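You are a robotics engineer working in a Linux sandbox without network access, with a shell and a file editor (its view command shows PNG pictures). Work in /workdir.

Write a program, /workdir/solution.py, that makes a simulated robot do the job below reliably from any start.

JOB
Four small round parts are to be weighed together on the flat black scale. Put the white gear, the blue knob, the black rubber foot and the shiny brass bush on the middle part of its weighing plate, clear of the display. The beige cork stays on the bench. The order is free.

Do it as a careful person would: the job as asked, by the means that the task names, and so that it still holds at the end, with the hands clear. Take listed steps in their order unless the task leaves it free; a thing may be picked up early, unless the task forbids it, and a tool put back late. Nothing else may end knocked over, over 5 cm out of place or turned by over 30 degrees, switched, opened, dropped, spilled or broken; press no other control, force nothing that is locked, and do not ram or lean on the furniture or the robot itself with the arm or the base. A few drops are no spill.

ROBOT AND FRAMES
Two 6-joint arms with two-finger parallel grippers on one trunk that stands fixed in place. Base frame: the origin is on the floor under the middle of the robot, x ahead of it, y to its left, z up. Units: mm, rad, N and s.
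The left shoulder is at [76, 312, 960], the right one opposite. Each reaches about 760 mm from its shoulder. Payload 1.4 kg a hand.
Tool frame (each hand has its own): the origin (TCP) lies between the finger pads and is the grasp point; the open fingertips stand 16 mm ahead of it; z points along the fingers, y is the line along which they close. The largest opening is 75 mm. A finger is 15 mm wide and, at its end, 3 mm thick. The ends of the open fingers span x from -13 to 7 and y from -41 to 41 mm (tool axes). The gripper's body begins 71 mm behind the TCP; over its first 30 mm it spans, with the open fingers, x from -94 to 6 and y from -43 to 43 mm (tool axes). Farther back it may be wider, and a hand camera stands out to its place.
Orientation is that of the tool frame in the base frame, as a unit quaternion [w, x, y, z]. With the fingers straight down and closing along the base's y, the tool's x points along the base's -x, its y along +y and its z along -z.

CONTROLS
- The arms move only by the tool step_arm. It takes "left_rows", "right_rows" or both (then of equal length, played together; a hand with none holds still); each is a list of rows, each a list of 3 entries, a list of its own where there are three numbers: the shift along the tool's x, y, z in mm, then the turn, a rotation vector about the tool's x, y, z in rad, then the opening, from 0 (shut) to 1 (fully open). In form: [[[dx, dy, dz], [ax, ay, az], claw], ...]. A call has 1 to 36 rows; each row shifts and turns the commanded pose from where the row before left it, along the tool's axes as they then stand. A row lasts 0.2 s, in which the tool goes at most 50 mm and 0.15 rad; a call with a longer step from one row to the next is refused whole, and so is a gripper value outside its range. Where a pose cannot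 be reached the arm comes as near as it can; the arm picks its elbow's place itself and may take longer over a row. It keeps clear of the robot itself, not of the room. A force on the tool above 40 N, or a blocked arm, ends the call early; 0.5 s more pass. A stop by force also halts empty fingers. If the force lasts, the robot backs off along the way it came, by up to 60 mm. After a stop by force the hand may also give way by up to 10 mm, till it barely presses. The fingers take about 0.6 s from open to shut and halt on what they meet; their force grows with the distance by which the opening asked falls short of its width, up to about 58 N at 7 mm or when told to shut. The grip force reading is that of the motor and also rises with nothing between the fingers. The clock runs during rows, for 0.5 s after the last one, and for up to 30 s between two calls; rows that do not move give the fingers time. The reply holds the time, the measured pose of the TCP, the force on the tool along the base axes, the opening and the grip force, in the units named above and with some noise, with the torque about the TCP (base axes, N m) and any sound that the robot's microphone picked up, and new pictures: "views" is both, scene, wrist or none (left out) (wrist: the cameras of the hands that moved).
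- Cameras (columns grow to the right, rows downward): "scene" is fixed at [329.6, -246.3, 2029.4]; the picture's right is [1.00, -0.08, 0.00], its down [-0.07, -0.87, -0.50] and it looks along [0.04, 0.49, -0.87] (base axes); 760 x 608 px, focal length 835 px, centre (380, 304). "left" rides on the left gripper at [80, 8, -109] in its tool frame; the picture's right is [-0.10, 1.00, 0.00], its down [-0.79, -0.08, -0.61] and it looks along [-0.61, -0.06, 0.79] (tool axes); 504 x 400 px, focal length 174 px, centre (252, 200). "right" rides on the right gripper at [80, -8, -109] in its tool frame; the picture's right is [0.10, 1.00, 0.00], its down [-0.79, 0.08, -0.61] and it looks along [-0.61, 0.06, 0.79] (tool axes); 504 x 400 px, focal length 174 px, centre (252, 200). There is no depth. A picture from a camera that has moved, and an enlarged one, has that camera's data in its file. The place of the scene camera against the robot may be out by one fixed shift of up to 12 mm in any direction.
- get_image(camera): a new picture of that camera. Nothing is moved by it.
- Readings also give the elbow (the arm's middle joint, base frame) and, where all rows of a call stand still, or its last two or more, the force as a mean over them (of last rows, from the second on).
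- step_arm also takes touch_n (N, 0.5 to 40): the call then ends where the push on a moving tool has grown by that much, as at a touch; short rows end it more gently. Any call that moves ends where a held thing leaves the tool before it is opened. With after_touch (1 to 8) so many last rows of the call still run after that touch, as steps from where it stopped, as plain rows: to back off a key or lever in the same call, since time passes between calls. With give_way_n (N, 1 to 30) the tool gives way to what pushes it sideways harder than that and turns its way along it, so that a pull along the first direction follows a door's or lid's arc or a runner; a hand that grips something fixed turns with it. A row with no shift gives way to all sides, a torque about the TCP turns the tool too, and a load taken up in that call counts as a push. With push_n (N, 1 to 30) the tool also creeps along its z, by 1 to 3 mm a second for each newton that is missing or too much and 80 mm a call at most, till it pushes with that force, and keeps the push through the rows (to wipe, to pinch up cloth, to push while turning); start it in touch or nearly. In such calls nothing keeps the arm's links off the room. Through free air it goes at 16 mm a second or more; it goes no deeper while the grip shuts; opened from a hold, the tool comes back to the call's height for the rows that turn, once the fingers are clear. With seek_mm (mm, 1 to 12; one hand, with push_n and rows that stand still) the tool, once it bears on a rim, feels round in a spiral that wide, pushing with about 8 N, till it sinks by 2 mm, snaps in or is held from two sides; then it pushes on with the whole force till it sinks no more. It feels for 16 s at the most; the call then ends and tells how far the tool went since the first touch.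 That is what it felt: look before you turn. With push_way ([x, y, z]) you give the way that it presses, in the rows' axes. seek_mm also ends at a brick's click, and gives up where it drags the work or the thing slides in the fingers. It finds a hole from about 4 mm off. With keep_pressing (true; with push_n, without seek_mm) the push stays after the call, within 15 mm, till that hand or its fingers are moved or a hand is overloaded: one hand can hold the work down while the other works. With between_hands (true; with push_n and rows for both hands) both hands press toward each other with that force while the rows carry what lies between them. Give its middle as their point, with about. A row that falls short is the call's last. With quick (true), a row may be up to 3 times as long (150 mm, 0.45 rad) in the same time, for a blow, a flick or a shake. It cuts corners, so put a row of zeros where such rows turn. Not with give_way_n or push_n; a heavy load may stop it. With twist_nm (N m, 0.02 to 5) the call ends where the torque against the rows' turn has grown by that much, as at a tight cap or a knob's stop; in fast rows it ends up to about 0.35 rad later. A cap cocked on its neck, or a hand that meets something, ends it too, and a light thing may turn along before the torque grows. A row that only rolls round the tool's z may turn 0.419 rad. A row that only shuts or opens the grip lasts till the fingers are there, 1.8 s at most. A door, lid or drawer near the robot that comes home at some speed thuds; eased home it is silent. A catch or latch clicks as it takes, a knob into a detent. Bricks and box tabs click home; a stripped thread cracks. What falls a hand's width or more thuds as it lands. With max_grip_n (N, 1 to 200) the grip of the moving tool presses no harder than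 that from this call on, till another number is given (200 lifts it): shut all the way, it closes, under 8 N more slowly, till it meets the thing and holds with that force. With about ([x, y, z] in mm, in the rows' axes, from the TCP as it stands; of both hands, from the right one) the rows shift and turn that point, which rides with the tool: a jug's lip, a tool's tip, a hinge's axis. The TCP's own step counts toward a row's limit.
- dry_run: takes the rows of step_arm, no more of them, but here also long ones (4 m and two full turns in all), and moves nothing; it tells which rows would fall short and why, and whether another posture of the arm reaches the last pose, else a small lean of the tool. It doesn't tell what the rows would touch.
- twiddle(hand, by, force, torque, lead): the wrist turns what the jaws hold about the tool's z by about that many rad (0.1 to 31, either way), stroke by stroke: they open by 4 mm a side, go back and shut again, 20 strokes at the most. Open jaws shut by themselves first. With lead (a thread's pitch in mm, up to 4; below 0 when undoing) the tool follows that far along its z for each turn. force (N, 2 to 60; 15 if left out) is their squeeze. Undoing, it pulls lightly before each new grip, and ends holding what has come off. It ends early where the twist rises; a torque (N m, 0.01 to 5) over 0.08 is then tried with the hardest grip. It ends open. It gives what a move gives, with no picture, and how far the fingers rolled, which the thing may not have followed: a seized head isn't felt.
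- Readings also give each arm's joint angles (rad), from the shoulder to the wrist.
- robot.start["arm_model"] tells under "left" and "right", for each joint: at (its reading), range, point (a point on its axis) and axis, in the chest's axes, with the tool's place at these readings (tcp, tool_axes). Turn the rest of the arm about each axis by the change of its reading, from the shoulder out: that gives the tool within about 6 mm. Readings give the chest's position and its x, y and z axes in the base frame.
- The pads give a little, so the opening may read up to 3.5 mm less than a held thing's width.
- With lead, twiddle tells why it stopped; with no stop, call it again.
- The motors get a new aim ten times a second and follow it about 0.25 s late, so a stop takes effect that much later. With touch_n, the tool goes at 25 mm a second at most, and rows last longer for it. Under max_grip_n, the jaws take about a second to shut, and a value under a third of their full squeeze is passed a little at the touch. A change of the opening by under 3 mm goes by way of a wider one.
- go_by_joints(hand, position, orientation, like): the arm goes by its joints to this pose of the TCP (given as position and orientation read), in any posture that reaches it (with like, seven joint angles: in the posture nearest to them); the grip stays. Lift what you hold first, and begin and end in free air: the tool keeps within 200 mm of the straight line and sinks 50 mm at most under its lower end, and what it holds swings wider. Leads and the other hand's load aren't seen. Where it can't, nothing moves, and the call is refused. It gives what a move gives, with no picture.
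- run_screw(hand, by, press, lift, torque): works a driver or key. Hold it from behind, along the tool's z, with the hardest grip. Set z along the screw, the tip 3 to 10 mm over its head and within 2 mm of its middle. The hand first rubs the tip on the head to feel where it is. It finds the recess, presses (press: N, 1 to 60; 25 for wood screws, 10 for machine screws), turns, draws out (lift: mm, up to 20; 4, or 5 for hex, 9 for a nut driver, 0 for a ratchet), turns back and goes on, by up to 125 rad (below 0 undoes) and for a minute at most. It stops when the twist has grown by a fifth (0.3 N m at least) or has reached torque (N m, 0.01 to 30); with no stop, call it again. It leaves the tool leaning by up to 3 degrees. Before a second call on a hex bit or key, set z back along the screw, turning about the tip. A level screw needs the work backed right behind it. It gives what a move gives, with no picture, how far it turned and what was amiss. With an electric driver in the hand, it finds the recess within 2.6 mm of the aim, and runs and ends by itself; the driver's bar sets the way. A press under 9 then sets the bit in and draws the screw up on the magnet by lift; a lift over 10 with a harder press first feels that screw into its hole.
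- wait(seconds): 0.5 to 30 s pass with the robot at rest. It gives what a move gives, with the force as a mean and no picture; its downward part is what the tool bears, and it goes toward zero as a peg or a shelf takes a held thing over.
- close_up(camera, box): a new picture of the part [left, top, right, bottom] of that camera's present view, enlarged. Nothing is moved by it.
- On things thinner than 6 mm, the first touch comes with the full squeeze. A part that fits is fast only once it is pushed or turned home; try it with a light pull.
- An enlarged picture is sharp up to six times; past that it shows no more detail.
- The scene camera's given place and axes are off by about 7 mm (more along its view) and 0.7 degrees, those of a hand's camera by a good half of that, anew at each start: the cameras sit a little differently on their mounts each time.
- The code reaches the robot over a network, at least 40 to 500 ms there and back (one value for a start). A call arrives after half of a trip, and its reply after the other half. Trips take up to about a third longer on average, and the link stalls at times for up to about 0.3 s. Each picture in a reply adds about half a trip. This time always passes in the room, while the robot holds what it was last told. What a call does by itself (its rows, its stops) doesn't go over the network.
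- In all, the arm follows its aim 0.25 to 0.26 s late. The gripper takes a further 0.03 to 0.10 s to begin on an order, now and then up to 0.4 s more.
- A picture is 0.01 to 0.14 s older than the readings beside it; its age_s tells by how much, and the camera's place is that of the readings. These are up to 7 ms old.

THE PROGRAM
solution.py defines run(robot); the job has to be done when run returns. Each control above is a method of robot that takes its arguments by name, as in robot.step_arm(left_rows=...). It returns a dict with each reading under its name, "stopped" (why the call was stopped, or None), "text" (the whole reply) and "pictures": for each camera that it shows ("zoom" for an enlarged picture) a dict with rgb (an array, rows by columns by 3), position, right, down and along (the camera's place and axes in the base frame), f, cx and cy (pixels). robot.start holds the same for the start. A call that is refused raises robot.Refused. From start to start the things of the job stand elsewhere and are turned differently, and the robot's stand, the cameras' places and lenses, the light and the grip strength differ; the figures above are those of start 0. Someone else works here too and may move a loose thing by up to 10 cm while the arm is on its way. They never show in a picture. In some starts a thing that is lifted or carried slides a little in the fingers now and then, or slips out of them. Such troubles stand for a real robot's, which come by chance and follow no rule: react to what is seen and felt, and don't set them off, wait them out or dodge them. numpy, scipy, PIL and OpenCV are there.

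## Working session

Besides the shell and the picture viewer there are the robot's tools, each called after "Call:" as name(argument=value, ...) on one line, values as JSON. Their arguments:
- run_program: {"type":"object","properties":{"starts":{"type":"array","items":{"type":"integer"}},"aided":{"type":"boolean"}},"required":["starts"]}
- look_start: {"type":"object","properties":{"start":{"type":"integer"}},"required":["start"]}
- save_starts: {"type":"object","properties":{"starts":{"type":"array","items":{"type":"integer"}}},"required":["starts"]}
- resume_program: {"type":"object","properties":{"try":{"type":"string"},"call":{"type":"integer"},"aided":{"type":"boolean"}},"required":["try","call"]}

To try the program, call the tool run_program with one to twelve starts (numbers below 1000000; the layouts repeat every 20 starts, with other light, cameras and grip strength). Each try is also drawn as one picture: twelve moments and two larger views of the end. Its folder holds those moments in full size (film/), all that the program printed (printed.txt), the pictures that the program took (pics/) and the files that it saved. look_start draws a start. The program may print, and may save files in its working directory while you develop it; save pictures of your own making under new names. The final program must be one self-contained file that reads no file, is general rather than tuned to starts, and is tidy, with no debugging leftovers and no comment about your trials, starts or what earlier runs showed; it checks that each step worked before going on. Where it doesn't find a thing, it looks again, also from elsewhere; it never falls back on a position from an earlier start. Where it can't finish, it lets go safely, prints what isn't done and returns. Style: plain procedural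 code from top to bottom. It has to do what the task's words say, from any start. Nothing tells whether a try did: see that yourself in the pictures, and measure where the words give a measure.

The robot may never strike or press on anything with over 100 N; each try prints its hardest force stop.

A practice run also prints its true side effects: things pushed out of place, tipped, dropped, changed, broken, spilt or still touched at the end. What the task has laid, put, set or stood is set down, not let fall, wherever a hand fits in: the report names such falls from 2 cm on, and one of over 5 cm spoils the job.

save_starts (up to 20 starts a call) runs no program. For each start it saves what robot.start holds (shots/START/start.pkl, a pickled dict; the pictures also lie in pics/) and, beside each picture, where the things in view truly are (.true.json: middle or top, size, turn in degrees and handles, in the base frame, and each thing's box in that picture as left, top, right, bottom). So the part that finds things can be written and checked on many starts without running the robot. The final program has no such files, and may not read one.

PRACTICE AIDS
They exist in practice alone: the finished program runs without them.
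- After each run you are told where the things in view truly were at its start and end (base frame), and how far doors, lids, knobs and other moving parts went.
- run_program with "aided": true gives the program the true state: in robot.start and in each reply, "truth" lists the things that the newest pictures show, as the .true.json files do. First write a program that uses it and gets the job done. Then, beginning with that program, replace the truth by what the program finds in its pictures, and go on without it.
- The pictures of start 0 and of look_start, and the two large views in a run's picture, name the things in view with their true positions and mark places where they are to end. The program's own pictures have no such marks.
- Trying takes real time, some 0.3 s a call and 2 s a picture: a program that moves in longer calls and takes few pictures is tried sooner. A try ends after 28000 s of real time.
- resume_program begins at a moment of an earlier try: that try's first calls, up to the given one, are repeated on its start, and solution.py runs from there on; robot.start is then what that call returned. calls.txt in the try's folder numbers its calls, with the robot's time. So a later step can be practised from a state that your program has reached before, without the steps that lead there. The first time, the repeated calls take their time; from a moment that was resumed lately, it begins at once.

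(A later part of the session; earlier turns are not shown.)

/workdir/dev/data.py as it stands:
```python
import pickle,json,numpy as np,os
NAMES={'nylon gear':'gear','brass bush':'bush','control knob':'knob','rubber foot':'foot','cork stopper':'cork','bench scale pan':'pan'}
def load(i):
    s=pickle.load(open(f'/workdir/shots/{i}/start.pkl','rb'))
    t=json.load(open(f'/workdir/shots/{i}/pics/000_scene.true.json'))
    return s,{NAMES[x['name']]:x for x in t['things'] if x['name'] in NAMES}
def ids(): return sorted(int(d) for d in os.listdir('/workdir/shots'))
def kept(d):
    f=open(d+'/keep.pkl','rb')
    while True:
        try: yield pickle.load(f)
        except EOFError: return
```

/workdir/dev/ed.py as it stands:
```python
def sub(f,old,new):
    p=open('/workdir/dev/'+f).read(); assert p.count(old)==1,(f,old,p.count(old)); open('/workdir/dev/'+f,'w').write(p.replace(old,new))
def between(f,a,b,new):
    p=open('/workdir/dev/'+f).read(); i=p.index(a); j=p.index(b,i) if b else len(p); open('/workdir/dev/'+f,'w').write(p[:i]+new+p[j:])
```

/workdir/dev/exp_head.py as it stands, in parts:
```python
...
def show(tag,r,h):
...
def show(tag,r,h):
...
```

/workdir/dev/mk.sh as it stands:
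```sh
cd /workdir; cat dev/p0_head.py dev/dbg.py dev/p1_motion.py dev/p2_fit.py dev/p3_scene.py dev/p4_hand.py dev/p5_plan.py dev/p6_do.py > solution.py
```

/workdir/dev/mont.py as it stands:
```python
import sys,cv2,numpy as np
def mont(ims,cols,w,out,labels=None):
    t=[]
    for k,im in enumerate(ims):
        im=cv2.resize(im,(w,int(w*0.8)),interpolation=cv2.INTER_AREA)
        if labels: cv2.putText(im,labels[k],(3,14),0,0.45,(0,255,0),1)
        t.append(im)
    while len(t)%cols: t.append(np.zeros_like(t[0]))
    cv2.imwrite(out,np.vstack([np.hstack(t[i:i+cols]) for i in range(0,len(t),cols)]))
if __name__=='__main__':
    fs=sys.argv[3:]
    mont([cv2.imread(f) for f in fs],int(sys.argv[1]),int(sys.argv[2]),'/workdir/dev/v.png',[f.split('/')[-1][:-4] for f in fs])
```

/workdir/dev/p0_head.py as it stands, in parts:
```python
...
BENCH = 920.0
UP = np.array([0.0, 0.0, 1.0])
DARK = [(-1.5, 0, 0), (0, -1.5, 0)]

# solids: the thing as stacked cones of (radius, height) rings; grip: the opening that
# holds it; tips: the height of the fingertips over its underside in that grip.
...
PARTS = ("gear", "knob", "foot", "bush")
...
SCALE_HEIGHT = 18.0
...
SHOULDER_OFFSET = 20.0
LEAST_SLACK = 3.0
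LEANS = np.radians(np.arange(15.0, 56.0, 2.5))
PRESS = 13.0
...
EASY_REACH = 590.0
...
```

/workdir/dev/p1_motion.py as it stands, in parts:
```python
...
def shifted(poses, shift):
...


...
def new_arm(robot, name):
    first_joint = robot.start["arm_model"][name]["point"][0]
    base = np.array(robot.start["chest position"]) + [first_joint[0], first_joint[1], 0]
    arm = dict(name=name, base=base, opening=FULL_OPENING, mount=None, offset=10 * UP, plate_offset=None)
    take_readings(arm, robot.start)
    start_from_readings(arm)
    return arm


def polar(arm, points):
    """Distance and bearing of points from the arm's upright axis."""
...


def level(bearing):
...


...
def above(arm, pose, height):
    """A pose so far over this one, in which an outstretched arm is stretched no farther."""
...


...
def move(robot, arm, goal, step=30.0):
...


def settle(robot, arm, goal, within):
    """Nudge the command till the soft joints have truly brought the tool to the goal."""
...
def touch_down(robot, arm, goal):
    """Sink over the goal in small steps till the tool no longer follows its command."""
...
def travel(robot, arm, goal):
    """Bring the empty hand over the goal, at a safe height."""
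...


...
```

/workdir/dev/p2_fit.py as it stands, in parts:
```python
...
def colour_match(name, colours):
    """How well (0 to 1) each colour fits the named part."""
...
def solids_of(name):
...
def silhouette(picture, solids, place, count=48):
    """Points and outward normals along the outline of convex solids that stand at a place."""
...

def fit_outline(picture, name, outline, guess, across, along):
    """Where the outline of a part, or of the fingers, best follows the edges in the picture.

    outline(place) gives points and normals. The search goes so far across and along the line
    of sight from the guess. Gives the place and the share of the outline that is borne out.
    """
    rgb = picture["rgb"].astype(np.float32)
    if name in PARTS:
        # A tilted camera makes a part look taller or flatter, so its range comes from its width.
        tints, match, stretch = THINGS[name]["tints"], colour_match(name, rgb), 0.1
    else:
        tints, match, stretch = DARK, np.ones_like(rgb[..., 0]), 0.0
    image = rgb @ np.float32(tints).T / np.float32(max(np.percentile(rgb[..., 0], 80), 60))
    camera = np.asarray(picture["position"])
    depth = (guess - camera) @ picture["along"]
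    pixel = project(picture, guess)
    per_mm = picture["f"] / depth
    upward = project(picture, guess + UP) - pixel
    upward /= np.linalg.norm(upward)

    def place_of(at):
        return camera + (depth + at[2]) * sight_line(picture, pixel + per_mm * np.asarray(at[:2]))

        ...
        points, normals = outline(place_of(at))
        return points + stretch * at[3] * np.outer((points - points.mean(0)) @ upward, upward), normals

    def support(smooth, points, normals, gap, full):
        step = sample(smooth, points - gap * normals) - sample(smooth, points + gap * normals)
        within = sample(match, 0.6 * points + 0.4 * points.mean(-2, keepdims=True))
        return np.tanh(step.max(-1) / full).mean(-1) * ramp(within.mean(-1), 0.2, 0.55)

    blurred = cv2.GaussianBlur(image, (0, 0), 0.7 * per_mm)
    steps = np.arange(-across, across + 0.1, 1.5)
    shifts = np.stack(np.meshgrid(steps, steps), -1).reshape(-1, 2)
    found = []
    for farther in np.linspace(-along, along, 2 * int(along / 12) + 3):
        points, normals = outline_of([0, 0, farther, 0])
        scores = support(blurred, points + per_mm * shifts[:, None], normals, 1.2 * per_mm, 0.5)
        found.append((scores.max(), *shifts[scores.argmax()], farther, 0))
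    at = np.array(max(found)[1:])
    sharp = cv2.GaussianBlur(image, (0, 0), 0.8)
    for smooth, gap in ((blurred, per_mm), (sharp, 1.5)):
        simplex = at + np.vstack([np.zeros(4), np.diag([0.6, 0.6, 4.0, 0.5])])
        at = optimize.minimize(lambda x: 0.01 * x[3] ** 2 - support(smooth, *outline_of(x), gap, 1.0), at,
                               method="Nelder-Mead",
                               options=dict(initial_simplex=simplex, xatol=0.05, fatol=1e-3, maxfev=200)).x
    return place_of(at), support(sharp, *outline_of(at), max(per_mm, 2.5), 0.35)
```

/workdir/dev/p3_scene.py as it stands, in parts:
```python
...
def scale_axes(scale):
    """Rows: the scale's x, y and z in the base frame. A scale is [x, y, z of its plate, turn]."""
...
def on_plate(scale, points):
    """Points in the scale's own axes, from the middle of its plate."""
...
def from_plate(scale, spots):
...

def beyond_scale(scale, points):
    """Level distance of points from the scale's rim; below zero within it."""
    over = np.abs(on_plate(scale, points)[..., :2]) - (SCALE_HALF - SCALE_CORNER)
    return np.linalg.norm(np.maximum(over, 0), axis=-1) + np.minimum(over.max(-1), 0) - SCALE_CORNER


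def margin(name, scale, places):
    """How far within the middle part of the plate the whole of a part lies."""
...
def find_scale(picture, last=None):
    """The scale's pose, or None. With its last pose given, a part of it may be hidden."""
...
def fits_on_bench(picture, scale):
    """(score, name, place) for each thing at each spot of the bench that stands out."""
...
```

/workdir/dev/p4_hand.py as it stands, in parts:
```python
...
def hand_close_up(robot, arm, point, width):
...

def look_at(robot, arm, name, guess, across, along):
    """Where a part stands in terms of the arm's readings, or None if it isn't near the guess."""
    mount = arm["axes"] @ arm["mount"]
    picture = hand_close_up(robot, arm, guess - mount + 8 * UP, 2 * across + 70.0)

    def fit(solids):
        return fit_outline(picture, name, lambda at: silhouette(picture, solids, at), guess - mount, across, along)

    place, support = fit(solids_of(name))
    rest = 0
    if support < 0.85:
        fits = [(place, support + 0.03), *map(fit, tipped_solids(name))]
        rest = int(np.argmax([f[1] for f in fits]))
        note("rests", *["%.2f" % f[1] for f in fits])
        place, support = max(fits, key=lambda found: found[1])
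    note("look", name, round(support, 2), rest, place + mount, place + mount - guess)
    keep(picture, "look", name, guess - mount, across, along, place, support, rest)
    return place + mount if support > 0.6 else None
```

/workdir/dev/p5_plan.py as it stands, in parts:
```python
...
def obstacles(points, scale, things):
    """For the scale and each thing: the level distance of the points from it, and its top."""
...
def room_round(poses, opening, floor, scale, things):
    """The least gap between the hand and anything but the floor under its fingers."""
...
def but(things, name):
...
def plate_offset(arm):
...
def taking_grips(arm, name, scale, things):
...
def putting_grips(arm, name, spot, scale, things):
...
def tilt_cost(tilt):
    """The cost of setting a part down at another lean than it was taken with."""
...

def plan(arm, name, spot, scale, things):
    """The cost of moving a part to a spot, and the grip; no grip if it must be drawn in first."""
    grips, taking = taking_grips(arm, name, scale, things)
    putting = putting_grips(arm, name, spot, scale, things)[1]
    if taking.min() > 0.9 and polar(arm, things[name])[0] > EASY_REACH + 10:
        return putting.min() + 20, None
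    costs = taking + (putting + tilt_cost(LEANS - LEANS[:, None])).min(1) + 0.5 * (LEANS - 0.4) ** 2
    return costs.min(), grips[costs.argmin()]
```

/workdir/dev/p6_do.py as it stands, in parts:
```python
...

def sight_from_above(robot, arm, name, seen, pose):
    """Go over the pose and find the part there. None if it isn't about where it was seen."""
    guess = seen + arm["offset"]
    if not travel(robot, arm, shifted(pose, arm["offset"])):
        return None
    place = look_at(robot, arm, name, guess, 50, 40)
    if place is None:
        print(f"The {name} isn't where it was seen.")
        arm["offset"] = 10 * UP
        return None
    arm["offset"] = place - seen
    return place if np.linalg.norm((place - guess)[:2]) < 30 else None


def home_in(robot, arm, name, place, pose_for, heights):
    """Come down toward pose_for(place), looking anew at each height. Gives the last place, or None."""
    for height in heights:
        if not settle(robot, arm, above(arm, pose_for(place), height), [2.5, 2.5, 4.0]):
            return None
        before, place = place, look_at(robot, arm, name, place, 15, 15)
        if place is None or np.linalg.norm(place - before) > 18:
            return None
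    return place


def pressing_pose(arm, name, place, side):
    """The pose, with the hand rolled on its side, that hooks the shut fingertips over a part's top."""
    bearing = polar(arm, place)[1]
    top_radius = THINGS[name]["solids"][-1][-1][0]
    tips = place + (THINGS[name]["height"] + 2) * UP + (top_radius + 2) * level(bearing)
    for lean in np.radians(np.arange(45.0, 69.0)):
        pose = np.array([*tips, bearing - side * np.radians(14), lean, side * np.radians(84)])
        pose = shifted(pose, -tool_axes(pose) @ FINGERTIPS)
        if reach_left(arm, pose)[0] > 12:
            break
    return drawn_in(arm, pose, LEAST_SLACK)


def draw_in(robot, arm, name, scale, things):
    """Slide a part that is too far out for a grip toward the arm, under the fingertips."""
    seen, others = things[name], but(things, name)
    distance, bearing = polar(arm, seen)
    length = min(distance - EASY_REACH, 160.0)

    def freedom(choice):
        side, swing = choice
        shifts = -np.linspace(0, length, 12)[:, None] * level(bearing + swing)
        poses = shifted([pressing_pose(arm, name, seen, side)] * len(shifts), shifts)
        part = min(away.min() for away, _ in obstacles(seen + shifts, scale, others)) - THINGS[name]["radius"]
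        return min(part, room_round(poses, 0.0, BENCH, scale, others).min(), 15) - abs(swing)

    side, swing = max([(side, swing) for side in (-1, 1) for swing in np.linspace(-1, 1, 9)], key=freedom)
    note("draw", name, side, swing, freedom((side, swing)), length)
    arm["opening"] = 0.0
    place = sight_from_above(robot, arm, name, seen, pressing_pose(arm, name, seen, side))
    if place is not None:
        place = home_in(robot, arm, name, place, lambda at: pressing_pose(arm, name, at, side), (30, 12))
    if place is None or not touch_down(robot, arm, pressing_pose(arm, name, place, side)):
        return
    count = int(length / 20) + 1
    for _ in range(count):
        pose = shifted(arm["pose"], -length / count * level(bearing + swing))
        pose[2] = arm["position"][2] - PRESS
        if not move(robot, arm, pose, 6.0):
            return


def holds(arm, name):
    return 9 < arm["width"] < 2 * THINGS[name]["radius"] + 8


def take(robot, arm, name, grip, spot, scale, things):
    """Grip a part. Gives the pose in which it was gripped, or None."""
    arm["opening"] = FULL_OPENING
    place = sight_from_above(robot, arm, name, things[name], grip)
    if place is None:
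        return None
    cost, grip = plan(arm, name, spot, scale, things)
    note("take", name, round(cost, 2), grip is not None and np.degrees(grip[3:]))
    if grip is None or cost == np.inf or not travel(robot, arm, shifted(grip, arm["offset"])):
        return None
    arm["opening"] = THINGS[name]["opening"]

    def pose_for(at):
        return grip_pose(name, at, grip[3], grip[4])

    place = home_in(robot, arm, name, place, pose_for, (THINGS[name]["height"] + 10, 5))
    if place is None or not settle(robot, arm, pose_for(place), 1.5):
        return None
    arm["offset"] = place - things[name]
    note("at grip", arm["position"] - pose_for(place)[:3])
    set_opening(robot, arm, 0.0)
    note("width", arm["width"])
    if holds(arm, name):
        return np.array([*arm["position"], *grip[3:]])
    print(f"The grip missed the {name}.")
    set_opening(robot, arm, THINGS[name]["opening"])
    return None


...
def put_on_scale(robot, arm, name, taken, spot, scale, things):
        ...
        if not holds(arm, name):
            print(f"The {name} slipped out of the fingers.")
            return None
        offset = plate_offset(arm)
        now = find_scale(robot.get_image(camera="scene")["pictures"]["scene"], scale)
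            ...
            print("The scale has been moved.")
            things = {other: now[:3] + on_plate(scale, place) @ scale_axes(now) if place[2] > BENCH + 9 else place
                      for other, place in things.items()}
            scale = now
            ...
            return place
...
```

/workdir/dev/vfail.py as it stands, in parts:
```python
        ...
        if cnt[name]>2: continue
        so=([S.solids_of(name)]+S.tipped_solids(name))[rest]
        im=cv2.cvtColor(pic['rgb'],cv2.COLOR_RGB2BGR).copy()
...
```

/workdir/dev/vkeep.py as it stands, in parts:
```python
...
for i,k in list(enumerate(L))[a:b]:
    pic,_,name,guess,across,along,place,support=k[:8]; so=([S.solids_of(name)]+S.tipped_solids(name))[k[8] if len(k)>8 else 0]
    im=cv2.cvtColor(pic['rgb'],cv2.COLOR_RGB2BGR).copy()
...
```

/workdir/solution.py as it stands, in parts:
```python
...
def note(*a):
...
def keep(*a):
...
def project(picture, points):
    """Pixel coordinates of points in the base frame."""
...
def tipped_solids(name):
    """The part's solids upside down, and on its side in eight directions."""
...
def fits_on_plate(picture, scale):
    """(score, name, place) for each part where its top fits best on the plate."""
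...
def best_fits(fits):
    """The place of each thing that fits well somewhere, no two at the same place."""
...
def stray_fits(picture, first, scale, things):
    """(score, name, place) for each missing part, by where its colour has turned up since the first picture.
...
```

```bash
cd /workdir && grep -n "look bush\|rests" runs/024_start34/log.txt | cut -c1-150; grep -o "'bush', array([^)]*)" runs/024_start34/log.txt; grep look runs/024_start34/log.txt | grep -n bush | cut -d: -f1 | tr '\n' ' '; a=$(grep "^look" runs/024_start34/log.txt | grep -n bush | head -1 | cut -d: -f1); python3 dev/vkeep.py 024_start34 $((a-1)) $((a+1)) 4
```

```text
30:look bush 0.95 0 [ 519.7 -102.1  917.2] [-2.2 -0.3  0. ]
32:rests 0.84 0.81 0.67 0.67 0.75 0.85 0.67 0.66 0.75 0.85
33:look bush 0.85 9 [542.5 -88.9 901.2] [ 22.8  13.2 -16. ]
37:look bush 0.96 0 [ 519.5 -102.1  917.1] [-0.2  0.  -0.1]
39:rests 0.86 0.83 0.68 0.65 0.75 0.84 0.68 0.65 0.75 0.84
40:look bush 0.86 0 [ 520.7 -100.6  916.4] [ 1.2  1.6 -0.7]
41:look bush 0.92 0 [521.7 -99.3 914.2] [ 1.   1.3 -2.2]
'bush', array([505., -82., 920.])
'bush', array([505., -82., 920.])
'bush', array([505., -82., 920.])
'bush', array([505., -82., 920.])
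'bush', array([620. , -39.2, 938. ])
'bush', array([620.1, -39.2, 938. ])
'bush', array([620. , -39.2, 938. ])
'bush', array([620. , -39.1, 938. ])
7 8 9 10 11 
```

View /workdir/dev/v.png

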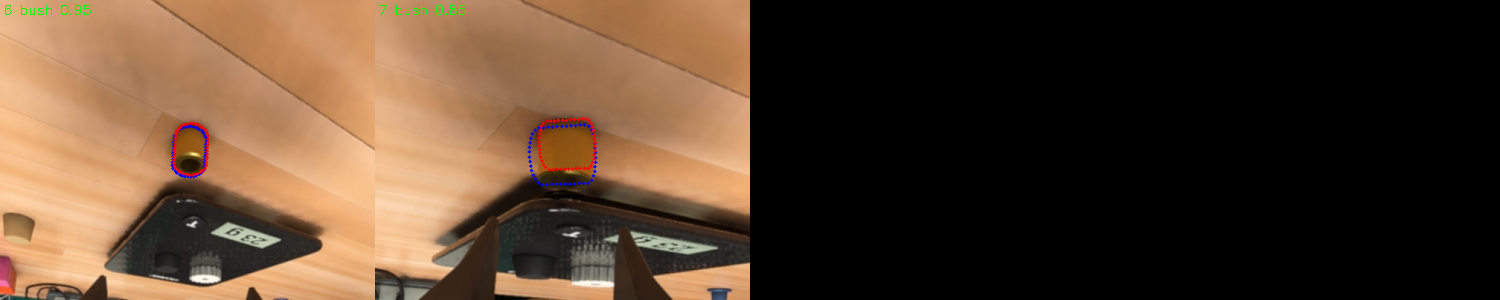

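```bash
cd /workdir && python3 - <<'E'
import sys; sys.path.insert(0,'dev')
from ed import *
sub('p2_fit.py','''        scores = support(blurred, points + per_mm * shifts[:, None], normals, 1.2 * per_mm, 0.5)
''','''        scores = support(blurred, points + per_mm * shifts[:, None], normals, 1.2 * per_mm, 0.5)
        scores -= doubt([*shifts.T, farther, 0])
''')
sub('p2_fit.py','''    blurred = cv2.GaussianBlur(image, (0, 0), 0.7 * per_mm)
''','''    def doubt(at):
        return 0.05 * ((np.hypot(at[0], at[1]) / across) ** 4 + (at[2] / along) ** 4) + 0.01 * at[3] ** 2

    blurred = cv2.GaussianBlur(image, (0, 0), 0.7 * per_mm)
''')
sub('p2_fit.py','''lambda x: 0.01 * x[3] ** 2 - support''','''lambda x: doubt(x) - support''')
E
sh dev/mk.sh
cat > dev/tpl.py <<'E'
import sys,os,glob; sys.path.insert(0,'/workdir/dev'); sys.path.insert(0,'/workdir'); os.chdir('/tmp')
import solution as S, numpy as np, cv2
from data import kept
from mont import mont
names=sys.argv[1].split(',')
rng=np.random.default_rng(0); ims=[];lab=[]
for name in names:
  for d in sorted(glob.glob('/workdir/runs/024_*')):
    out=[]
    for k in kept(d):
        if k[1]!='plook' or k[2]!=name: continue
        pic,_,_,tr,h=k
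        g=tr+rng.uniform(-1,1,3)*([4,4,2] if h else [12,12,7])
        kw=dict(on_black=True) if 'on_black' in S.fit_outline.__code__.co_varnames else {}
        p,s=S.fit_outline(pic,name,lambda at:S.silhouette(pic,S.solids_of(name),at),g,*((12,12) if h else (24,24)),**kw)
        out.append('%.2f %s'%(s,(p-tr).round()))
        im=(255*(cv2.cvtColor(pic['rgb'],cv2.COLOR_RGB2BGR)/255)**0.6).astype(np.uint8)
        for q in S.silhouette(pic,S.solids_of(name),p)[0][::3]: cv2.circle(im,tuple(int(round(x)) for x in q),2,(0,0,255),-1)
        ims.append(im[60:340,77:427]); lab.append(f'{d[-2:]} {s:.2f}')
    print(name,d[-2:],*out,sep='   ')
mont(ims[-18:],6,250,'/workdir/dev/v.png',lab[-18:])
E
python3 dev/tpl.py knob,bush,gear,foot
```

```text
knob   20   0.69 [ 4.  0. -2.]   0.69 [ 2.  0. -1.]   0.85 [ 2. -3. -2.]
knob   23   0.69 [ 1. -1.  1.]   0.68 [ 2. -1. -1.]   0.75 [ 0. -1. -0.]
knob   28   0.79 [-3. -3.  2.]   0.80 [-1. -3. -0.]   0.85 [ 2. -3. -1.]
knob   34   0.76 [ 0. -7.  1.]   0.78 [ 1. -4.  1.]   0.79 [ 5. -4.  1.]
knob   46   0.72 [ 2. -4.  1.]   0.69 [ 2. -3.  1.]   0.65 [ 2. -3.  0.]
knob   51   0.79 [ 2. -2.  1.]   0.89 [ 1. -1.  1.]   0.89 [-0. -0.  0.]
bush   20   0.47 [ 2. -1.  8.]   0.64 [-0. -1.  3.]   0.77 [-4. -1.  1.]
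bush   23   0.53 [ 7. -4.  6.]   0.74 [ 2. -3.  4.]   0.79 [ 2. -3.  3.]
bush   28   0.75 [ 0. -0.  4.]   0.80 [-0.  0.  3.]   0.83 [-2.  0.  2.]
bush   34   0.69 [-6. -1.  2.]   0.71 [-3.  1.  2.]   0.85 [-3.  1.  3.]
bush   46   0.64 [ 3. -5.  1.]   0.69 [ 2. -4.  0.]   0.72 [-0. -1.  2.]
bush   51   0.72 [-0.  1. -1.]   0.77 [ 1.  1. -1.]   0.85 [ 1. -0.  1.]
gear   20   0.72 [5. 1. 2.]   0.72 [ 4. -1. -1.]   0.79 [ 2. -1. -0.]
gear   23   0.66 [ 4. -1.  1.]   0.76 [ 4. -1.  1.]   0.76 [ 5. -3. -0.]
gear   28   0.50 [ 11. -10.   4.]   0.69 [-3. -1.  1.]   0.72 [ 2. -4. -1.]
gear   34   0.59 [ 3. -7. -3.]   0.31 [12.  5. -2.]   0.33 [ 8.  5. 10.]
gear   46   0.59 [ 3. -7. -5.]   0.67 [ 1. -3. -1.]   0.62 [ 0. -1. -1.]
gear   51   0.53 [ 9. -5.  7.]   0.64 [ 3. -2. -1.]   0.71 [-2.  3. 10.]
foot   20   0.31 [-3. 28. 17.]   0.24 [-2.  2.  9.]   0.26 [6. 0. 3.]
foot   23   0.15 [ 10. -21.  10.]   0.11 [4. 9. 8.]   0.40 [ 0. -0.  1.]
foot   28   0.20 [26. -1. -1.]   0.36 [-2.  0.  1.]   0.54 [0. 0. 1.]
foot   34   0.32 [-2.  7. 15.]   0.45 [ 7. -1. -2.]   0.54 [ 3.  5. -2.]
foot   46   0.22 [19. 18.  8.]   0.06 [ 0.  4. -2.]   0.28 [3. 8. 9.]
foot   51   0.29 [ -7. -12.  30.]   0.13 [-5. -0.  4.]   0.42 [ 2. -4. 13.]
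```

View /workdir/dev/v.png

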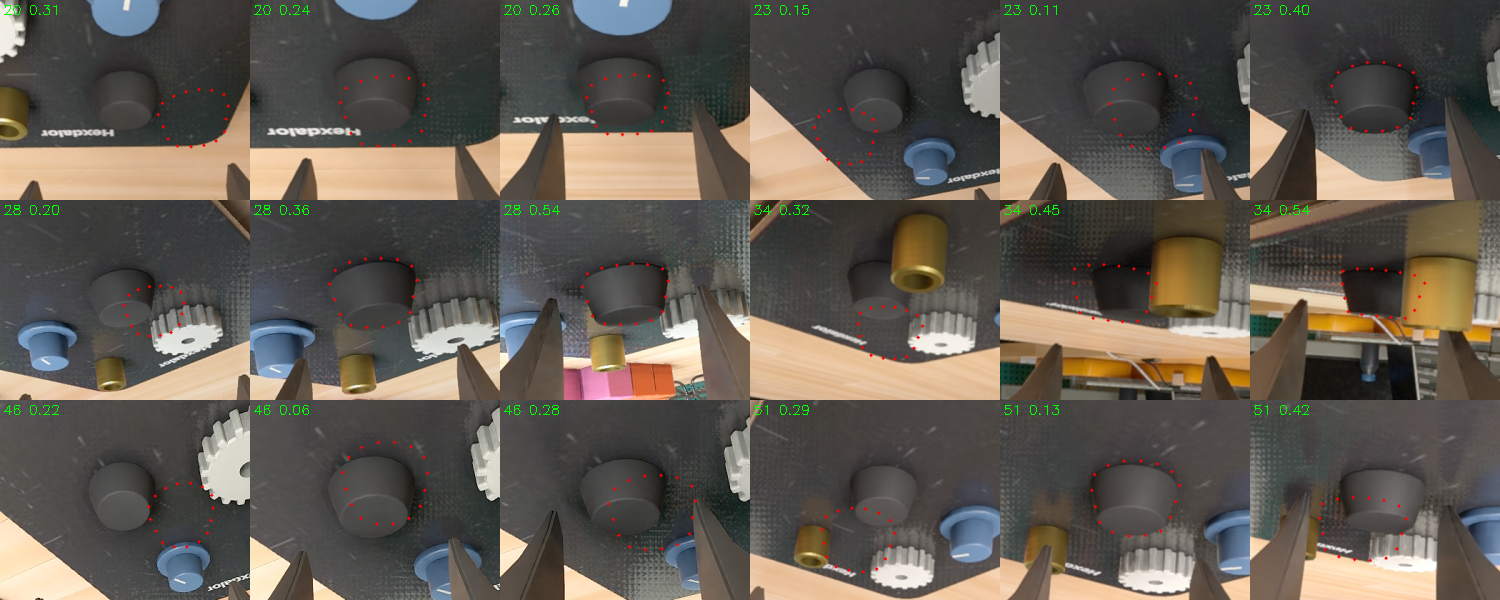

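```bash
cd /workdir && python3 - <<'E'
import sys; sys.path.insert(0,'dev')
from ed import *
sub('p2_fit.py','def fit_outline(picture, name, outline, guess, across, along):','''def contrast_image(picture, name, on_black):
    """Channels in one of which a part, or the fingers, is brighter than the wood or the black plate."""
    rgb = picture["rgb"].astype(np.float32)
    if on_black:
        return np.log(rgb + 8) @ np.float32(THINGS[name]["on_black"]).T
    tints = THINGS[name]["on_wood"] if name in PARTS else DARK
    return rgb @ np.float32(tints).T / np.float32(max(np.percentile(rgb[..., 0], 80), 60))


def fit_outline(picture, name, outline, guess, across, along, on_black=False):''')
between('p2_fit.py','''    rgb = picture["rgb"].astype(np.float32)
    if name in PARTS:''','    camera = np.asarray(picture["position"])\n    depth','''    image = contrast_image(picture, name, on_black)
    if name in PARTS:
        # A tilted camera makes a part look taller or flatter, so its range comes from its width.
        match, stretch = colour_match(name, picture["rgb"]), 0.1
    else:
        match, stretch = np.ones_like(image[..., 0]), 0.0
''')
between('p0_head.py','# solids: the thing','PARTS = ','''# solids: the thing as stacked cones of (radius, height) rings.
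# rim: radii just within and just beyond its edge, and that edge's height; faint: its least contrast.
# on_wood, on_black: mixes of red, green and blue in which it stands out from the bench or the plate.
# grip, opening: the fingers' gap on it and on the way to it; tips: their height over its underside.
THINGS = {
    "gear": dict(radius=19, height=12, solids=[[(19, 0.3), (19, 11.4)]],
                 rim=(13.5, 21, 11), faint=40, grip=32, opening=54, tips=2.0,
                 on_wood=[(-3, 0, 3), (0, 0, 1)], on_black=[(0, 1, 0)]),
    "knob": dict(radius=16, height=18,
                 solids=[[(15.6, 0), (15.6, 3), (14.1, 4.1)], [(10.4, 4), (9.8, 16.6), (8.8, 17.6)]],
                 rim=(14.5, 18, 3), faint=20, grip=20, opening=48, tips=8.0,
                 on_wood=[(-1.5, 0, 1.5), (0, -3, 3)], on_black=[(-1.5, 0, 1.5), (0, 0, 1)]),
    "foot": dict(radius=15.5, height=14, solids=[[(15.2, 0), (15.2, 1), (11.8, 13.5)]],
                 rim=(10.6, 13.4, 13.5), faint=8, grip=29, opening=48, tips=2.0,
                 on_wood=DARK, on_black=[(2, 2, 2), (-2, -2, -2)]),
    "bush": dict(radius=9, height=18, solids=[[(8.3, 0), (9.2, 1), (9.2, 17.2), (8.3, 18.2)]],
                 rim=(4, 7.2, 17.5), faint=40, grip=17, opening=40, tips=4.0,
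                 on_wood=[(0, 0, -3.5), (1.5, 0, -3)], on_black=[(0, 1.5, -1.5), (1, 0, 0)]),
    "cork": dict(radius=14, height=22, solids=[[(14, 0), (12, 22)]]),
}
''')
E
sh dev/mk.sh; python3 dev/tpl.py knob,bush,gear,foot
```

```text
knob   20   0.95 [0. 1. 0.]   0.95 [ 2.  0. -2.]   0.96 [ 2. -3. -2.]
knob   23   0.99 [-0.  0.  2.]   0.96 [ 2. -1. -1.]   0.96 [ 3. -2. -1.]
knob   28   0.97 [-3. -3.  1.]   0.95 [-2. -2.  0.]   0.92 [ 2. -2. -1.]
knob   34   0.96 [-2. -5.  2.]   0.96 [ 2. -5.  1.]   0.88 [ 7. -5.  1.]
knob   46   1.00 [ 1. -3.  1.]   0.99 [ 1. -3.  1.]   0.98 [ 1. -2.  0.]
knob   51   0.98 [-0. -0.  2.]   0.98 [-1.  0.  2.]   0.92 [-2.  1.  1.]
bush   20   0.99 [ 0. -1.  4.]   0.99 [ 0. -1.  2.]   0.98 [-2. -1.  1.]
bush   23   0.99 [ 3. -3.  4.]   0.99 [ 2. -2.  3.]   0.99 [ 1. -2.  3.]
bush   28   1.00 [1. 0. 3.]   0.99 [-1.  0.  3.]   0.98 [-1.  1.  2.]
bush   34   1.00 [-4. -1.  1.]   0.99 [-7. -1.  4.]   0.97 [-6. -1.  3.]
bush   46   0.99 [ 0. -3.  3.]   1.00 [ 1. -3.  1.]   0.99 [ 0. -2.  1.]
bush   51   1.00 [ 0.  1. -1.]   0.99 [ 1.  1. -1.]   0.98 [ 0. -1.  1.]Traceback (most recent call last):
  File "/workdir/dev/tpl.py", line 15, in <module>
    p,s=S.fit_outline(pic,name,lambda at:S.silhouette(pic,S.solids_of(name),at),g,*((12,12) if h else (24,24)),**kw)
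        ~~~~~~~~~~~~~^^^^^^^^^^^^^^^^^^^^^^^^^^^^^^^^^^^^^^^^^^^^^^^^^^^^^^^^^^^^^^^^^^^^^^^^^^^^^^^^^^^^^^^^^^^^^^^
  File "/workdir/solution.py", line 415, in fit_outline
    at = optimize.minimize(lambda x: doubt(x) - support(smooth, *outline_of(x), gap, 1.0), at,
         ~~~~~~~~~~~~~~~~~^^^^^^^^^^^^^^^^^^^^^^^^^^^^^^^^^^^^^^^^^^^^^^^^^^^^^^^^^^^^^^^^^^^^
                           method="Nelder-Mead",
                           ^^^^^^^^^^^^^^^^^^^^^
                           options=dict(initial_simplex=simplex, xatol=0.05, fatol=1e-3, maxfev=200)).x
                           ^^^^^^^^^^^^^^^^^^^^^^^^^^^^^^^^^^^^^^^^^^^^^^^^^^^^^^^^^^^^^^^^^^^^^^^^^^
    res = _minimize_neldermead(fun, x0, args, callback, bounds=bounds,
                               **options)
    fsim[k] = func(sim[k])
              ~~~~^^^^^^^^
    fx = function(np.copy(x), *(wrapper_args + args))
  File "/workdir/solution.py", line 415, in <lambda>
    at = optimize.minimize(lambda x: doubt(x) - support(smooth, *outline_of(x), gap, 1.0), at,
                                                ~~~~~~~^^^^^^^^^^^^^^^^^^^^^^^^^^^^^^^^^^
  File "/workdir/solution.py", line 397, in support
    return np.tanh(step.max(-1) / full).mean(-1) * ramp(within.mean(-1), 0.2, 0.55)
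           ~~~~~~~~~~~~~~~~~~~~~~~~~~~~~~~~~^^^^
    rcount = _count_reduce_items(arr, axis, keepdims=keepdims, where=where)
    items *= arr.shape[mu.normalize_axis_index(ax, arr.ndim)]
                       ~~~~~~~~~~~~~~~~~~~~~~~^^^^^^^^^^^^^^
numpy.exceptions.AxisError: axis -1 is out of bounds for array of dimension 0
```

```bash
cd /workdir && sed -i 's/on_black=\[(0, 1, 0)\])/on_black=[(1, 0, 0), (0, 0, 1)])/' dev/p0_head.py && sh dev/mk.sh; python3 dev/tpl.py gear,foot
```

```text
gear   20   0.90 [5. 1. 2.]   0.78 [ 3. -1.  2.]   0.87 [ 0. -1.  0.]
gear   23   0.86 [3. 0. 4.]   0.81 [ 6. -3.  0.]   0.78 [1. 0. 3.]
gear   28   0.73 [  9. -14.  -5.]   0.78 [-4. -0.  1.]   0.55 [ 2.  1. 10.]
gear   34   0.72 [ 2. -6. -2.]   0.36 [13.  8. -1.]   0.26 [8. 5. 7.]
gear   46   0.80 [ 0. -2.  1.]   0.74 [-0. -2.  1.]   0.74 [-0. -0.  1.]
gear   51   0.79 [1. 1. 2.]   0.85 [0. 2. 1.]   0.65 [-1.  2. -0.]
foot   20   0.88 [-10.  -2.   9.]   0.82 [-4. -1.  4.]   0.95 [-8. -4.  4.]
foot   23   1.00 [ 9. -4. -4.]   0.92 [-4.  3.  7.]   0.95 [ 0. -0.  2.]
foot   28   0.94 [-1. -0.  3.]   0.92 [ 0. -1.  2.]   1.00 [ 1. -0.  1.]
foot   34   0.95 [-6. -2.  0.]   0.86 [-0.  3. -1.]   0.95 [ 1. -8. -2.]
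foot   46   0.99 [ 3. -5. -3.]   0.95 [ 2. -3.  0.]   0.94 [-7.  3.  8.]
foot   51   0.99 [ 6.  9. -7.]   0.98 [ 5.  6. -2.]   0.95 [-1.  2.  2.]
```

```bash
cd /workdir && cat > dev/tpl2.py <<'E'
import sys,os,glob; sys.path.insert(0,'/workdir/dev'); sys.path.insert(0,'/workdir'); os.chdir('/tmp')
import solution as S, numpy as np, cv2
from data import kept
K=[k for d in sorted(glob.glob('/workdir/runs/024_*')) for k in kept(d) if k[1]=='plook']
def ev(name,t):
    S.THINGS[name]['on_black']=t; rng=np.random.default_rng(0); E=[];SS=[]
    for pic,_,n,tr,h in K*2:
        if n!=name: continue
        g=tr+rng.uniform(-1,1,3)*([4,4,2] if h else [12,12,7])
        p,s=S.fit_outline(pic,name,lambda at:S.silhouette(pic,S.solids_of(name),at),g,*((12,12) if h else (24,24)),on_black=True)
        E.append(np.linalg.norm(p-tr)); SS.append(s)
    print(name,t,np.sort(E).round()[[9,18,24,27,30,32,34,35]],'sup',np.sort(SS).round(2)[[0,2,4,6,18]].tolist())
for g in (0.5,0.8,1.2,2): ev('foot',[(g,g,g),(-g,-g,-g)])
ev('foot',[(1,1,1),(-2,-2,-2)])
for t in ([(1,0,0),(0,0,1)],[(2,0,0),(0,0,2)],[(0,1.5,0),(-1,0,1)],[(0,1.5,0),(-2,0,2)],[(0,1,0),(0,-.5,0)]): ev('gear',t)
E
python3 dev/tpl2.py | cut -c1-200
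```

```text
foot [(0.5, 0.5, 0.5), (-0.5, -0.5, -0.5)] [ 3.  5.  8.  9. 13. 13. 15. 38.] sup [0.6000000238418579, 0.6200000047683716, 0.6499999761581421, 0.6700000166893005, 0.75]
foot [(0.8, 0.8, 0.8), (-0.8, -0.8, -0.8)] [ 3.  5.  7.  8.  9.  9. 14. 37.] sup [0.7099999785423279, 0.7400000095367432, 0.7400000095367432, 0.75, 0.8399999737739563]
foot [(1.2, 1.2, 1.2), (-1.2, -1.2, -1.2)] [ 5.  6.  8.  9. 10. 10. 12. 37.] sup [0.75, 0.800000011920929, 0.8100000023841858, 0.8299999833106995, 0.9100000262260437]
foot [(2, 2, 2), (-2, -2, -2)] [ 3.  6.  8.  9. 11. 11. 12. 14.] sup [0.8199999928474426, 0.8600000143051147, 0.8700000047683716, 0.8899999856948853, 0.949999988079071]
foot [(1, 1, 1), (-2, -2, -2)] [ 4.  9. 10. 11. 13. 14. 23. 37.] sup [0.7400000095367432, 0.800000011920929, 0.8100000023841858, 0.8399999737739563, 0.8999999761581421]
gear [(1, 0, 0), (0, 0, 1)] [ 2.  4.  6.  7. 12. 14. 15. 17.] sup [0.25999999046325684, 0.36000001430511475, 0.550000011920929, 0.6499999761581421, 0.7799999713897705]
gear [(2, 0, 0), (0, 0, 2)] [ 3.  5.  7.  8. 13. 13. 16. 17.] sup [0.3199999928474426, 0.3199999928474426, 0.6100000143051147, 0.6899999976158142, 0.800000011920929]
gear [(0, 1.5, 0), (-1, 0, 1)] [ 2.  4.  5.  6.  9. 12. 14. 16.] sup [0.2800000011920929, 0.36000001430511475, 0.7300000190734863, 0.7400000095367432, 0.8199999928474426]
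gear [(0, 1.5, 0), (-2, 0, 2)] [ 2.  3.  5.  6.  9. 13. 16. 17.] sup [0.30000001192092896, 0.5, 0.7099999785423279, 0.7099999785423279, 0.8199999928474426]
gear [(0, 1, 0), (0, -0.5, 0)] [ 2.  4.  5.  6.  9. 11. 13. 13.] sup [0.3100000023841858, 0.3199999928474426, 0.6100000143051147, 0.6899999976158142, 0.8399999737739563]
```

```bash
cd /workdir && sed -i 's/on_black=\[(1, 0, 0), (0, 0, 1)\])/on_black=[(0, 1.5, 0), (-1, 0, 1)])/; s/on_black=\[(2, 2, 2), (-2, -2, -2)\]/on_black=[(0.8, 0.8, 0.8), (-0.8, -0.8, -0.8)]/' dev/p0_head.py; python3 - <<'E'
import glob
for d in sorted(glob.glob('/workdir/runs/022_*')):
    L=open(d+'/log.txt').read().split('\n'); out=[]
    for a,b,c in zip(L,L[1:],L[2:]):
        if a.startswith('rests') and c.startswith('take'):
            v=[float(x) for x in a.split()[1:]]; out.append('%s %.2f/%.2f'%(b.split()[1],v[0]-.03,max(v[1:])))
    print(d[-3:],out[:8])
E
grep -h "^\[(" runs/022_start{4,18}/log.txt | grep inf | cut -c1-200 | uniq | tail -4; for s in 4 18; do grep "survey" runs/022_start$s/log.txt | tail -1| cut -c1-420; done
```

```text
rt1 []
t10 ['knob 0.77/0.58']
t18 ['foot 0.60/0.60', 'bush 0.52/0.65', 'knob 0.40/0.81', 'knob 0.41/0.81']
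rt3 ['gear 0.84/0.84', 'gear 0.62/0.62', 'gear 0.63/0.63', 'gear 0.62/0.61', 'gear 0.64/0.64', 'gear 0.66/0.62', 'foot 0.78/0.71']
rt4 ['bush 0.80/0.80', 'bush 0.79/0.86']
rt6 ['gear 0.73/0.73', 'foot 0.76/0.94']
rt7 ['knob 0.76/0.98']
rt8 ['bush 0.74/0.75', 'bush 0.68/0.72']
[('foot', 'left', inf, array([-15., -33.,   0.]))]
[('knob', 'left', inf, array([-12., -30.,   0.])), ('bush', 'left', 2.24, array([-12.,  30.,   0.]))]
[('knob', 'left', inf, array([-12., -30.,   0.])), ('bush', 'left', 2.36, array([-12.,  30.,   0.]))]
[('knob', 'left', inf, array([-12., -30.,   0.])), ('bush', 'left', 1.93, array([-12.,  30.,   0.]))]
survey scene [610.9 238.2 938.   -0. ] [(0.81, 'cork', array([649.,  57., 920.])), (0.84, 'cork', array([648.,  57., 920.])), (0.98, 'gear', array([606.1, 265.8, 938. ])), (0.89, 'knob', array([656.9, 212.9, 938. ])), (0.91, 'bush', array([666., 270., 938.])), (0.44, 'foot', array([612., 338., 920.]))]
survey scene [537.7 146.2 938.   -0. ] [(0.95, 'cork', array([577., -36., 920.])), (0.66, 'bush', array([414., 150., 920.])), (0.67, 'cork', array([945.,  16., 920.])), (0.99, 'gear', array([588.8, 125.8, 938. ])), (0.9, 'knob', array([579.7,  89.6, 938. ])), (0.89, 'foot', array([585.4, 175.8, 938. ]))]
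```

```bash
cd /workdir && python3 - <<'E'
import sys; sys.path.insert(0,'dev')
from ed import *
between('p4_hand.py','def look_at(',None,'''def look_at(robot, arm, part, across, along, other_rests=()):
    """The part with its place, in terms of the arm's readings, found anew; None if it isn't near there.

    It keeps its solids unless one of the other rests fits far better.
    """
    mount = arm["axes"] @ arm["mount"]
    guess = part["place"] - mount
    picture = hand_close_up(robot, arm, guess + 8 * UP, 2 * across + 70.0)

    def fit(solids):
        place, support = fit_outline(picture, part["name"], lambda at: silhouette(picture, solids, at),
                                     guess, across, along, part["on_black"])
        return dict(part, place=place + mount, solids=solids, support=support)

    best = fit(part["solids"])
    if best["support"] < 0.8:
        better = [other for other in map(fit, other_rests) if other["support"] > best["support"] + 0.1]
        best = max([best, *better], key=lambda other: other["support"])
    note("look", part["name"], round(best["support"], 2), best["solids"] is not part["solids"], best["place"], best["place"] - part["place"])
    keep(picture, "look", part["name"], guess, across, along, best["place"] - mount, best["support"], best["solids"])
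    return best if best["support"] > 0.6 else None

''')
between('p6_do.py','def sight_from_above(','def pressing_pose','''def sight_from_above(robot, arm, name, seen, pose):
    """Go over the pose and find the part there. None if it isn't about where it was seen."""
    on_black = stands_on_plate(seen)
    offset = plate_offset(arm) if on_black else arm["offset"]
    if not travel(robot, arm, shifted(pose, offset)):
        return None
    part = dict(name=name, place=seen + offset, solids=solids_of(name), on_black=on_black)
    part = look_at(robot, arm, part, *((24, 18) if on_black else (50, 40)), tipped_solids(name))
    if part is None or np.linalg.norm(part["place"] - seen - USUAL_OFFSET) > 55:
        print(f"The {name} isn't where it was seen.")
        arm["offset"] = arm["offset"] if on_black else USUAL_OFFSET
        return None
    arm["offset"] = part["place"] - seen
    # A large change may also mean that the part has been moved, which the next survey will show.
    return part if np.linalg.norm((arm["offset"] - offset)[:2]) < 24 else None


def home_in(robot, arm, part, pose_for, heights):
    """Come down toward pose_for(place), looking anew at each height. Gives the last place, or None."""
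    for height in heights:
        before = part["place"]
        if not settle(robot, arm, above(arm, pose_for(before), height), [2.5, 2.5, 4.0]):
            return None
        part = look_at(robot, arm, part, 15, 12)
        if part is None or np.linalg.norm(part["place"] - before) > 7 + 0.3 * height:
            return None
    return part["place"]


''')
between('p6_do.py','def draw_in(','def holds(','''def draw_in(robot, arm, name, scale, things):
    """Slide a part that is too far out or too hemmed in for a grip toward the arm, under the fingertips."""
    seen, others = things[name], but(things, name)
    distance, bearing = polar(arm, seen)
    length = 30.0 if stands_on_plate(seen) else np.clip(distance - EASY_REACH, 30.0, 160.0)

    def hindrance(choice):
        side, swing = choice
        shifts = -np.linspace(0, length, 12)[:, None] * level(bearing + swing)
        poses = shifted([pressing_pose(arm, name, seen, side)] * len(shifts), shifts)
        gaps = [away - THINGS[name]["radius"] for away, _ in obstacles(seen + shifts, scale, others)]
        if stands_on_plate(seen):
            gaps[0] = margin(name, scale, seen + shifts)
        gaps.append(room_round(poses, 0.0, seen[2], scale, others))
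        return (np.maximum(15 - np.array(gaps), 0) ** 2).sum(0).mean() + abs(swing)

    side, swing = min(itertools.product((-1, 1), np.linspace(-1, 1, 9)), key=hindrance)
    note("draw", name, side, swing, hindrance((side, swing)), length)

    def pose_for(at):
        return pressing_pose(arm, name, at, side)

    arm["opening"] = 0.0
    part = sight_from_above(robot, arm, name, seen, pose_for(seen))
    place = None if part is None else home_in(robot, arm, part, pose_for, (30, 12))
    if place is None or not touch_down(robot, arm, pose_for(place)):
        return
    count = int(length / 20) + 1
    for _ in range(count):
        pose = shifted(arm["pose"], -length / count * level(bearing + swing))
        pose[2] = arm["position"][2] - PRESS
        if not move(robot, arm, pose, 6.0):
            return


''')
sub('p6_do.py','''    place = sight_from_above(robot, arm, name, things[name], grip)
    if place is None:
''','''    part = sight_from_above(robot, arm, name, things[name], grip)
    if part is None:
''')
sub('p6_do.py','home_in(robot, arm, name, place, pose_for, (THINGS','home_in(robot, arm, part, pose_for, (THINGS')
sub('p6_do.py','''            things = {other: now[:3] + on_plate(scale, place) @ scale_axes(now) if place[2] > BENCH + 9 else place
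''','''            things = {other: from_plate(now, on_plate(scale, place)) if stands_on_plate(place) else place
''')
sub('p3_scene.py','''def beyond_scale(''','''def stands_on_plate(place):
    return place[2] > BENCH + SCALE_HEIGHT / 2


def beyond_scale(''')
sub('p1_motion.py','offset=10 * UP','offset=USUAL_OFFSET')
sub('p0_head.py','LEAST_SLACK = 3.0','USUAL_OFFSET = 10 * UP\nLEAST_SLACK = 3.0')
between('p5_plan.py','def plan(',None,'''def plan(arm, name, spot, scale, things):
    """The cost of moving a part to a spot, and the grip; no grip if it must be drawn in first."""
    grips, taking = taking_grips(arm, name, scale, things)
    putting = putting_grips(arm, name, spot, scale, things)[1]
    costs = taking + (putting + tilt_cost(LEANS - LEANS[:, None])).min(1) + 0.5 * (LEANS - 0.4) ** 2
    far_out = taking.min() > 0.9 and polar(arm, things[name])[0] > EASY_REACH + 10
    if far_out or costs.min() == np.inf:
        return putting.min() + 20, None
    return costs.min(), grips[costs.argmin()]

''')
sub('p6_do.py','if grip is None or cost == np.inf or not travel','if grip is None or not travel')
E
sed -i 's/so=(\[S.solids_of(name)\]+S.tipped_solids(name))\[k\[8\] if len(k)>8 else 0\]/so=k[8]/' dev/vkeep.py; sed -i 's/so=(\[S.solids_of(name)\]+S.tipped_solids(name))\[rest\]/so=rest; rest=""/' dev/vfail.py
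sh dev/mk.sh
cat > dev/thand.py <<'E'
import sys,os,glob; sys.path.insert(0,'/workdir/dev'); sys.path.insert(0,'/workdir'); os.chdir('/tmp')
import solution as S, numpy as np, cv2
from data import kept
from mont import mont
ims=[];lab=[]
for d in sorted(glob.glob('/workdir/runs/'+sys.argv[1])):
    n=0
    for k in kept(d):
        if k[1]=='scene' and k[2]=='scene': last=k[0]
        if k[1]!='scene' or k[2]=='scene': continue
        if n==0: sc=S.find_scale(last)
        n+=1
        if n>6: break
        pic=k[0]; seen=S.find_scale(pic,sc)
        F=S.fits_on_bench(pic,sc if seen is None else seen)
        print(d[-3:],k[2],None if seen is None else (seen-sc)*[1,1,1,57],[(nm,'%.2f'%s,'%.0f'%np.linalg.norm(p-pic['position'])) for s,nm,p in F])
        im=cv2.cvtColor(pic['rgb'],cv2.COLOR_RGB2BGR).copy()
        for s,nm,p in F:
            c=tuple(int(x) for x in S.project(pic,p)); cv2.circle(im,c,14,(0,0,255),1); cv2.putText(im,nm,c,0,0.6,(255,0,0),2)
        ims.append(im); lab.append(d[-3:]+k[2])
mont(ims[:12],4,380,'/workdir/dev/v.png',lab[:12])
E
python3 dev/thand.py '022_*'
```

```text
Traceback (most recent call last):
  File "/workdir/dev/thand.py", line 21, in <module>
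    mont(ims[:12],4,380,'/workdir/dev/v.png',lab[:12])
    ~~~~^^^^^^^^^^^^^^^^^^^^^^^^^^^^^^^^^^^^^^^^^^^^^^
  File "/workdir/dev/mont.py", line 9, in mont
    cv2.imwrite(out,np.vstack([np.hstack(t[i:i+cols]) for i in range(0,len(t),cols)]))
                    ~~~~~~~~~^^^^^^^^^^^^^^^^^^^^^^^^^^^^^^^^^^^^^^^^^^^^^^^^^^^^^^^^
ValueError: need at least one array to concatenate
```

View /workdir/dev/v.png

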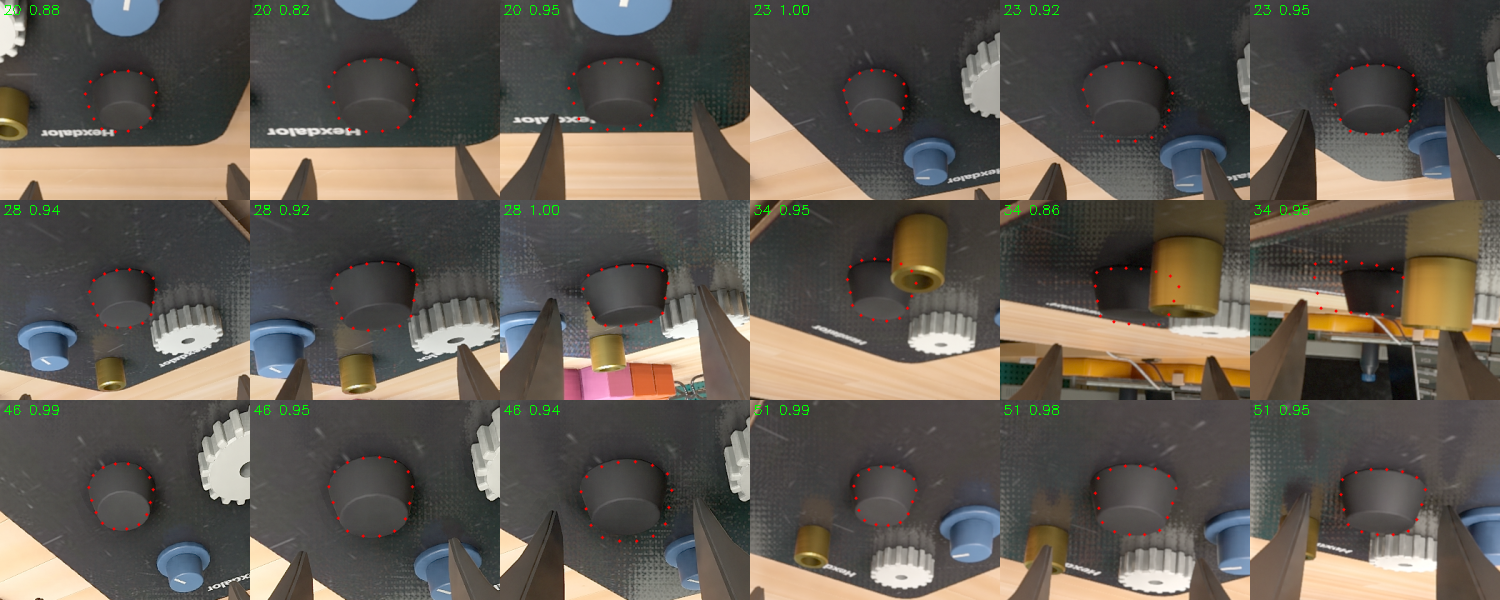

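```bash
cd /workdir && grep survey runs/022_start1/log.txt | grep -o "([0-9.]*, 'bush', array([^)]*)" | uniq -c; cat > dev/t8.py <<'E'
import sys,os,glob; sys.path.insert(0,'/workdir/dev'); sys.path.insert(0,'/workdir'); os.chdir('/tmp')
import solution as S, numpy as np, cv2
from data import kept
from mont import mont
L=list(kept('/workdir/runs/022_start1')); K={k[1]:k for k in L}
pic=K['scene'][0]; sc=K['plate'][2]
F=S.fits_on_bench(pic,sc)+S.fits_on_plate(K['plate'][0],sc); print(F); T=S.best_fits(F); T.pop('bush',0); G=S.stray_fits(pic,L[0][0],sc,T); print(G)
im=cv2.cvtColor(pic['rgb'],cv2.COLOR_RGB2BGR).copy()
for s,nm,p in F+G:
    c=tuple(int(x) for x in S.project(pic,p)); cv2.circle(im,c,14,(0,0,255),1)
mont([im,cv2.cvtColor(K['plate'][0]['rgb'],cv2.COLOR_RGB2BGR)],2,700,'/workdir/dev/v.png')
E
python3 dev/t8.py
```

```text
      3 (0.94, 'bush', array([ 433., -195.,  920.])
      1 (0.51, 'bush', array([-36., 420., 920.])
      1 (0.48, 'bush', array([-36., 420., 920.])
      1 (0.5, 'bush', array([-36., 420., 920.])
      1 (0.49, 'bush', array([-36., 420., 920.])
      1 (0.5, 'bush', array([-36., 420., 920.])
      1 (0.51, 'bush', array([-36., 420., 920.])
      2 (0.49, 'bush', array([-36., 420., 920.])
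      1 (0.51, 'bush', array([-34., 420., 920.])
      1 (0.5, 'bush', array([-38., 420., 920.])
      1 (0.51, 'bush', array([-36., 420., 920.])
      1 (0.49, 'bush', array([-34., 420., 920.])
      1 (0.5, 'bush', array([-36., 420., 920.])
      1 (0.49, 'bush', array([-36., 420., 920.])
      1 (0.5, 'bush', array([-36., 420., 920.])
      2 (0.49, 'bush', array([-36., 420., 920.])
      1 (0.48, 'bush', array([-32., 420., 920.])
      1 (0.5, 'bush', array([-38., 420., 920.])
      2 (0.52, 'bush', array([618., -24., 938.])
[(np.float32(0.8798923), 'cork', array([ 605., -209.,  920.])), (np.float32(0.90916836), 'cork', array([ 603., -210.,  920.])), (np.float32(0.98524255), 'gear', array([642.9, -38.8, 938. ])), (np.float32(0.90940213), 'knob', array([618.7,  19.8, 938. ])), (np.float32(0.8912683), 'foot', array([556.4,   0.5, 938. ]))]
[(np.float64(0.5240140807388315), 'bush', array([618., -24., 938.]))]
```

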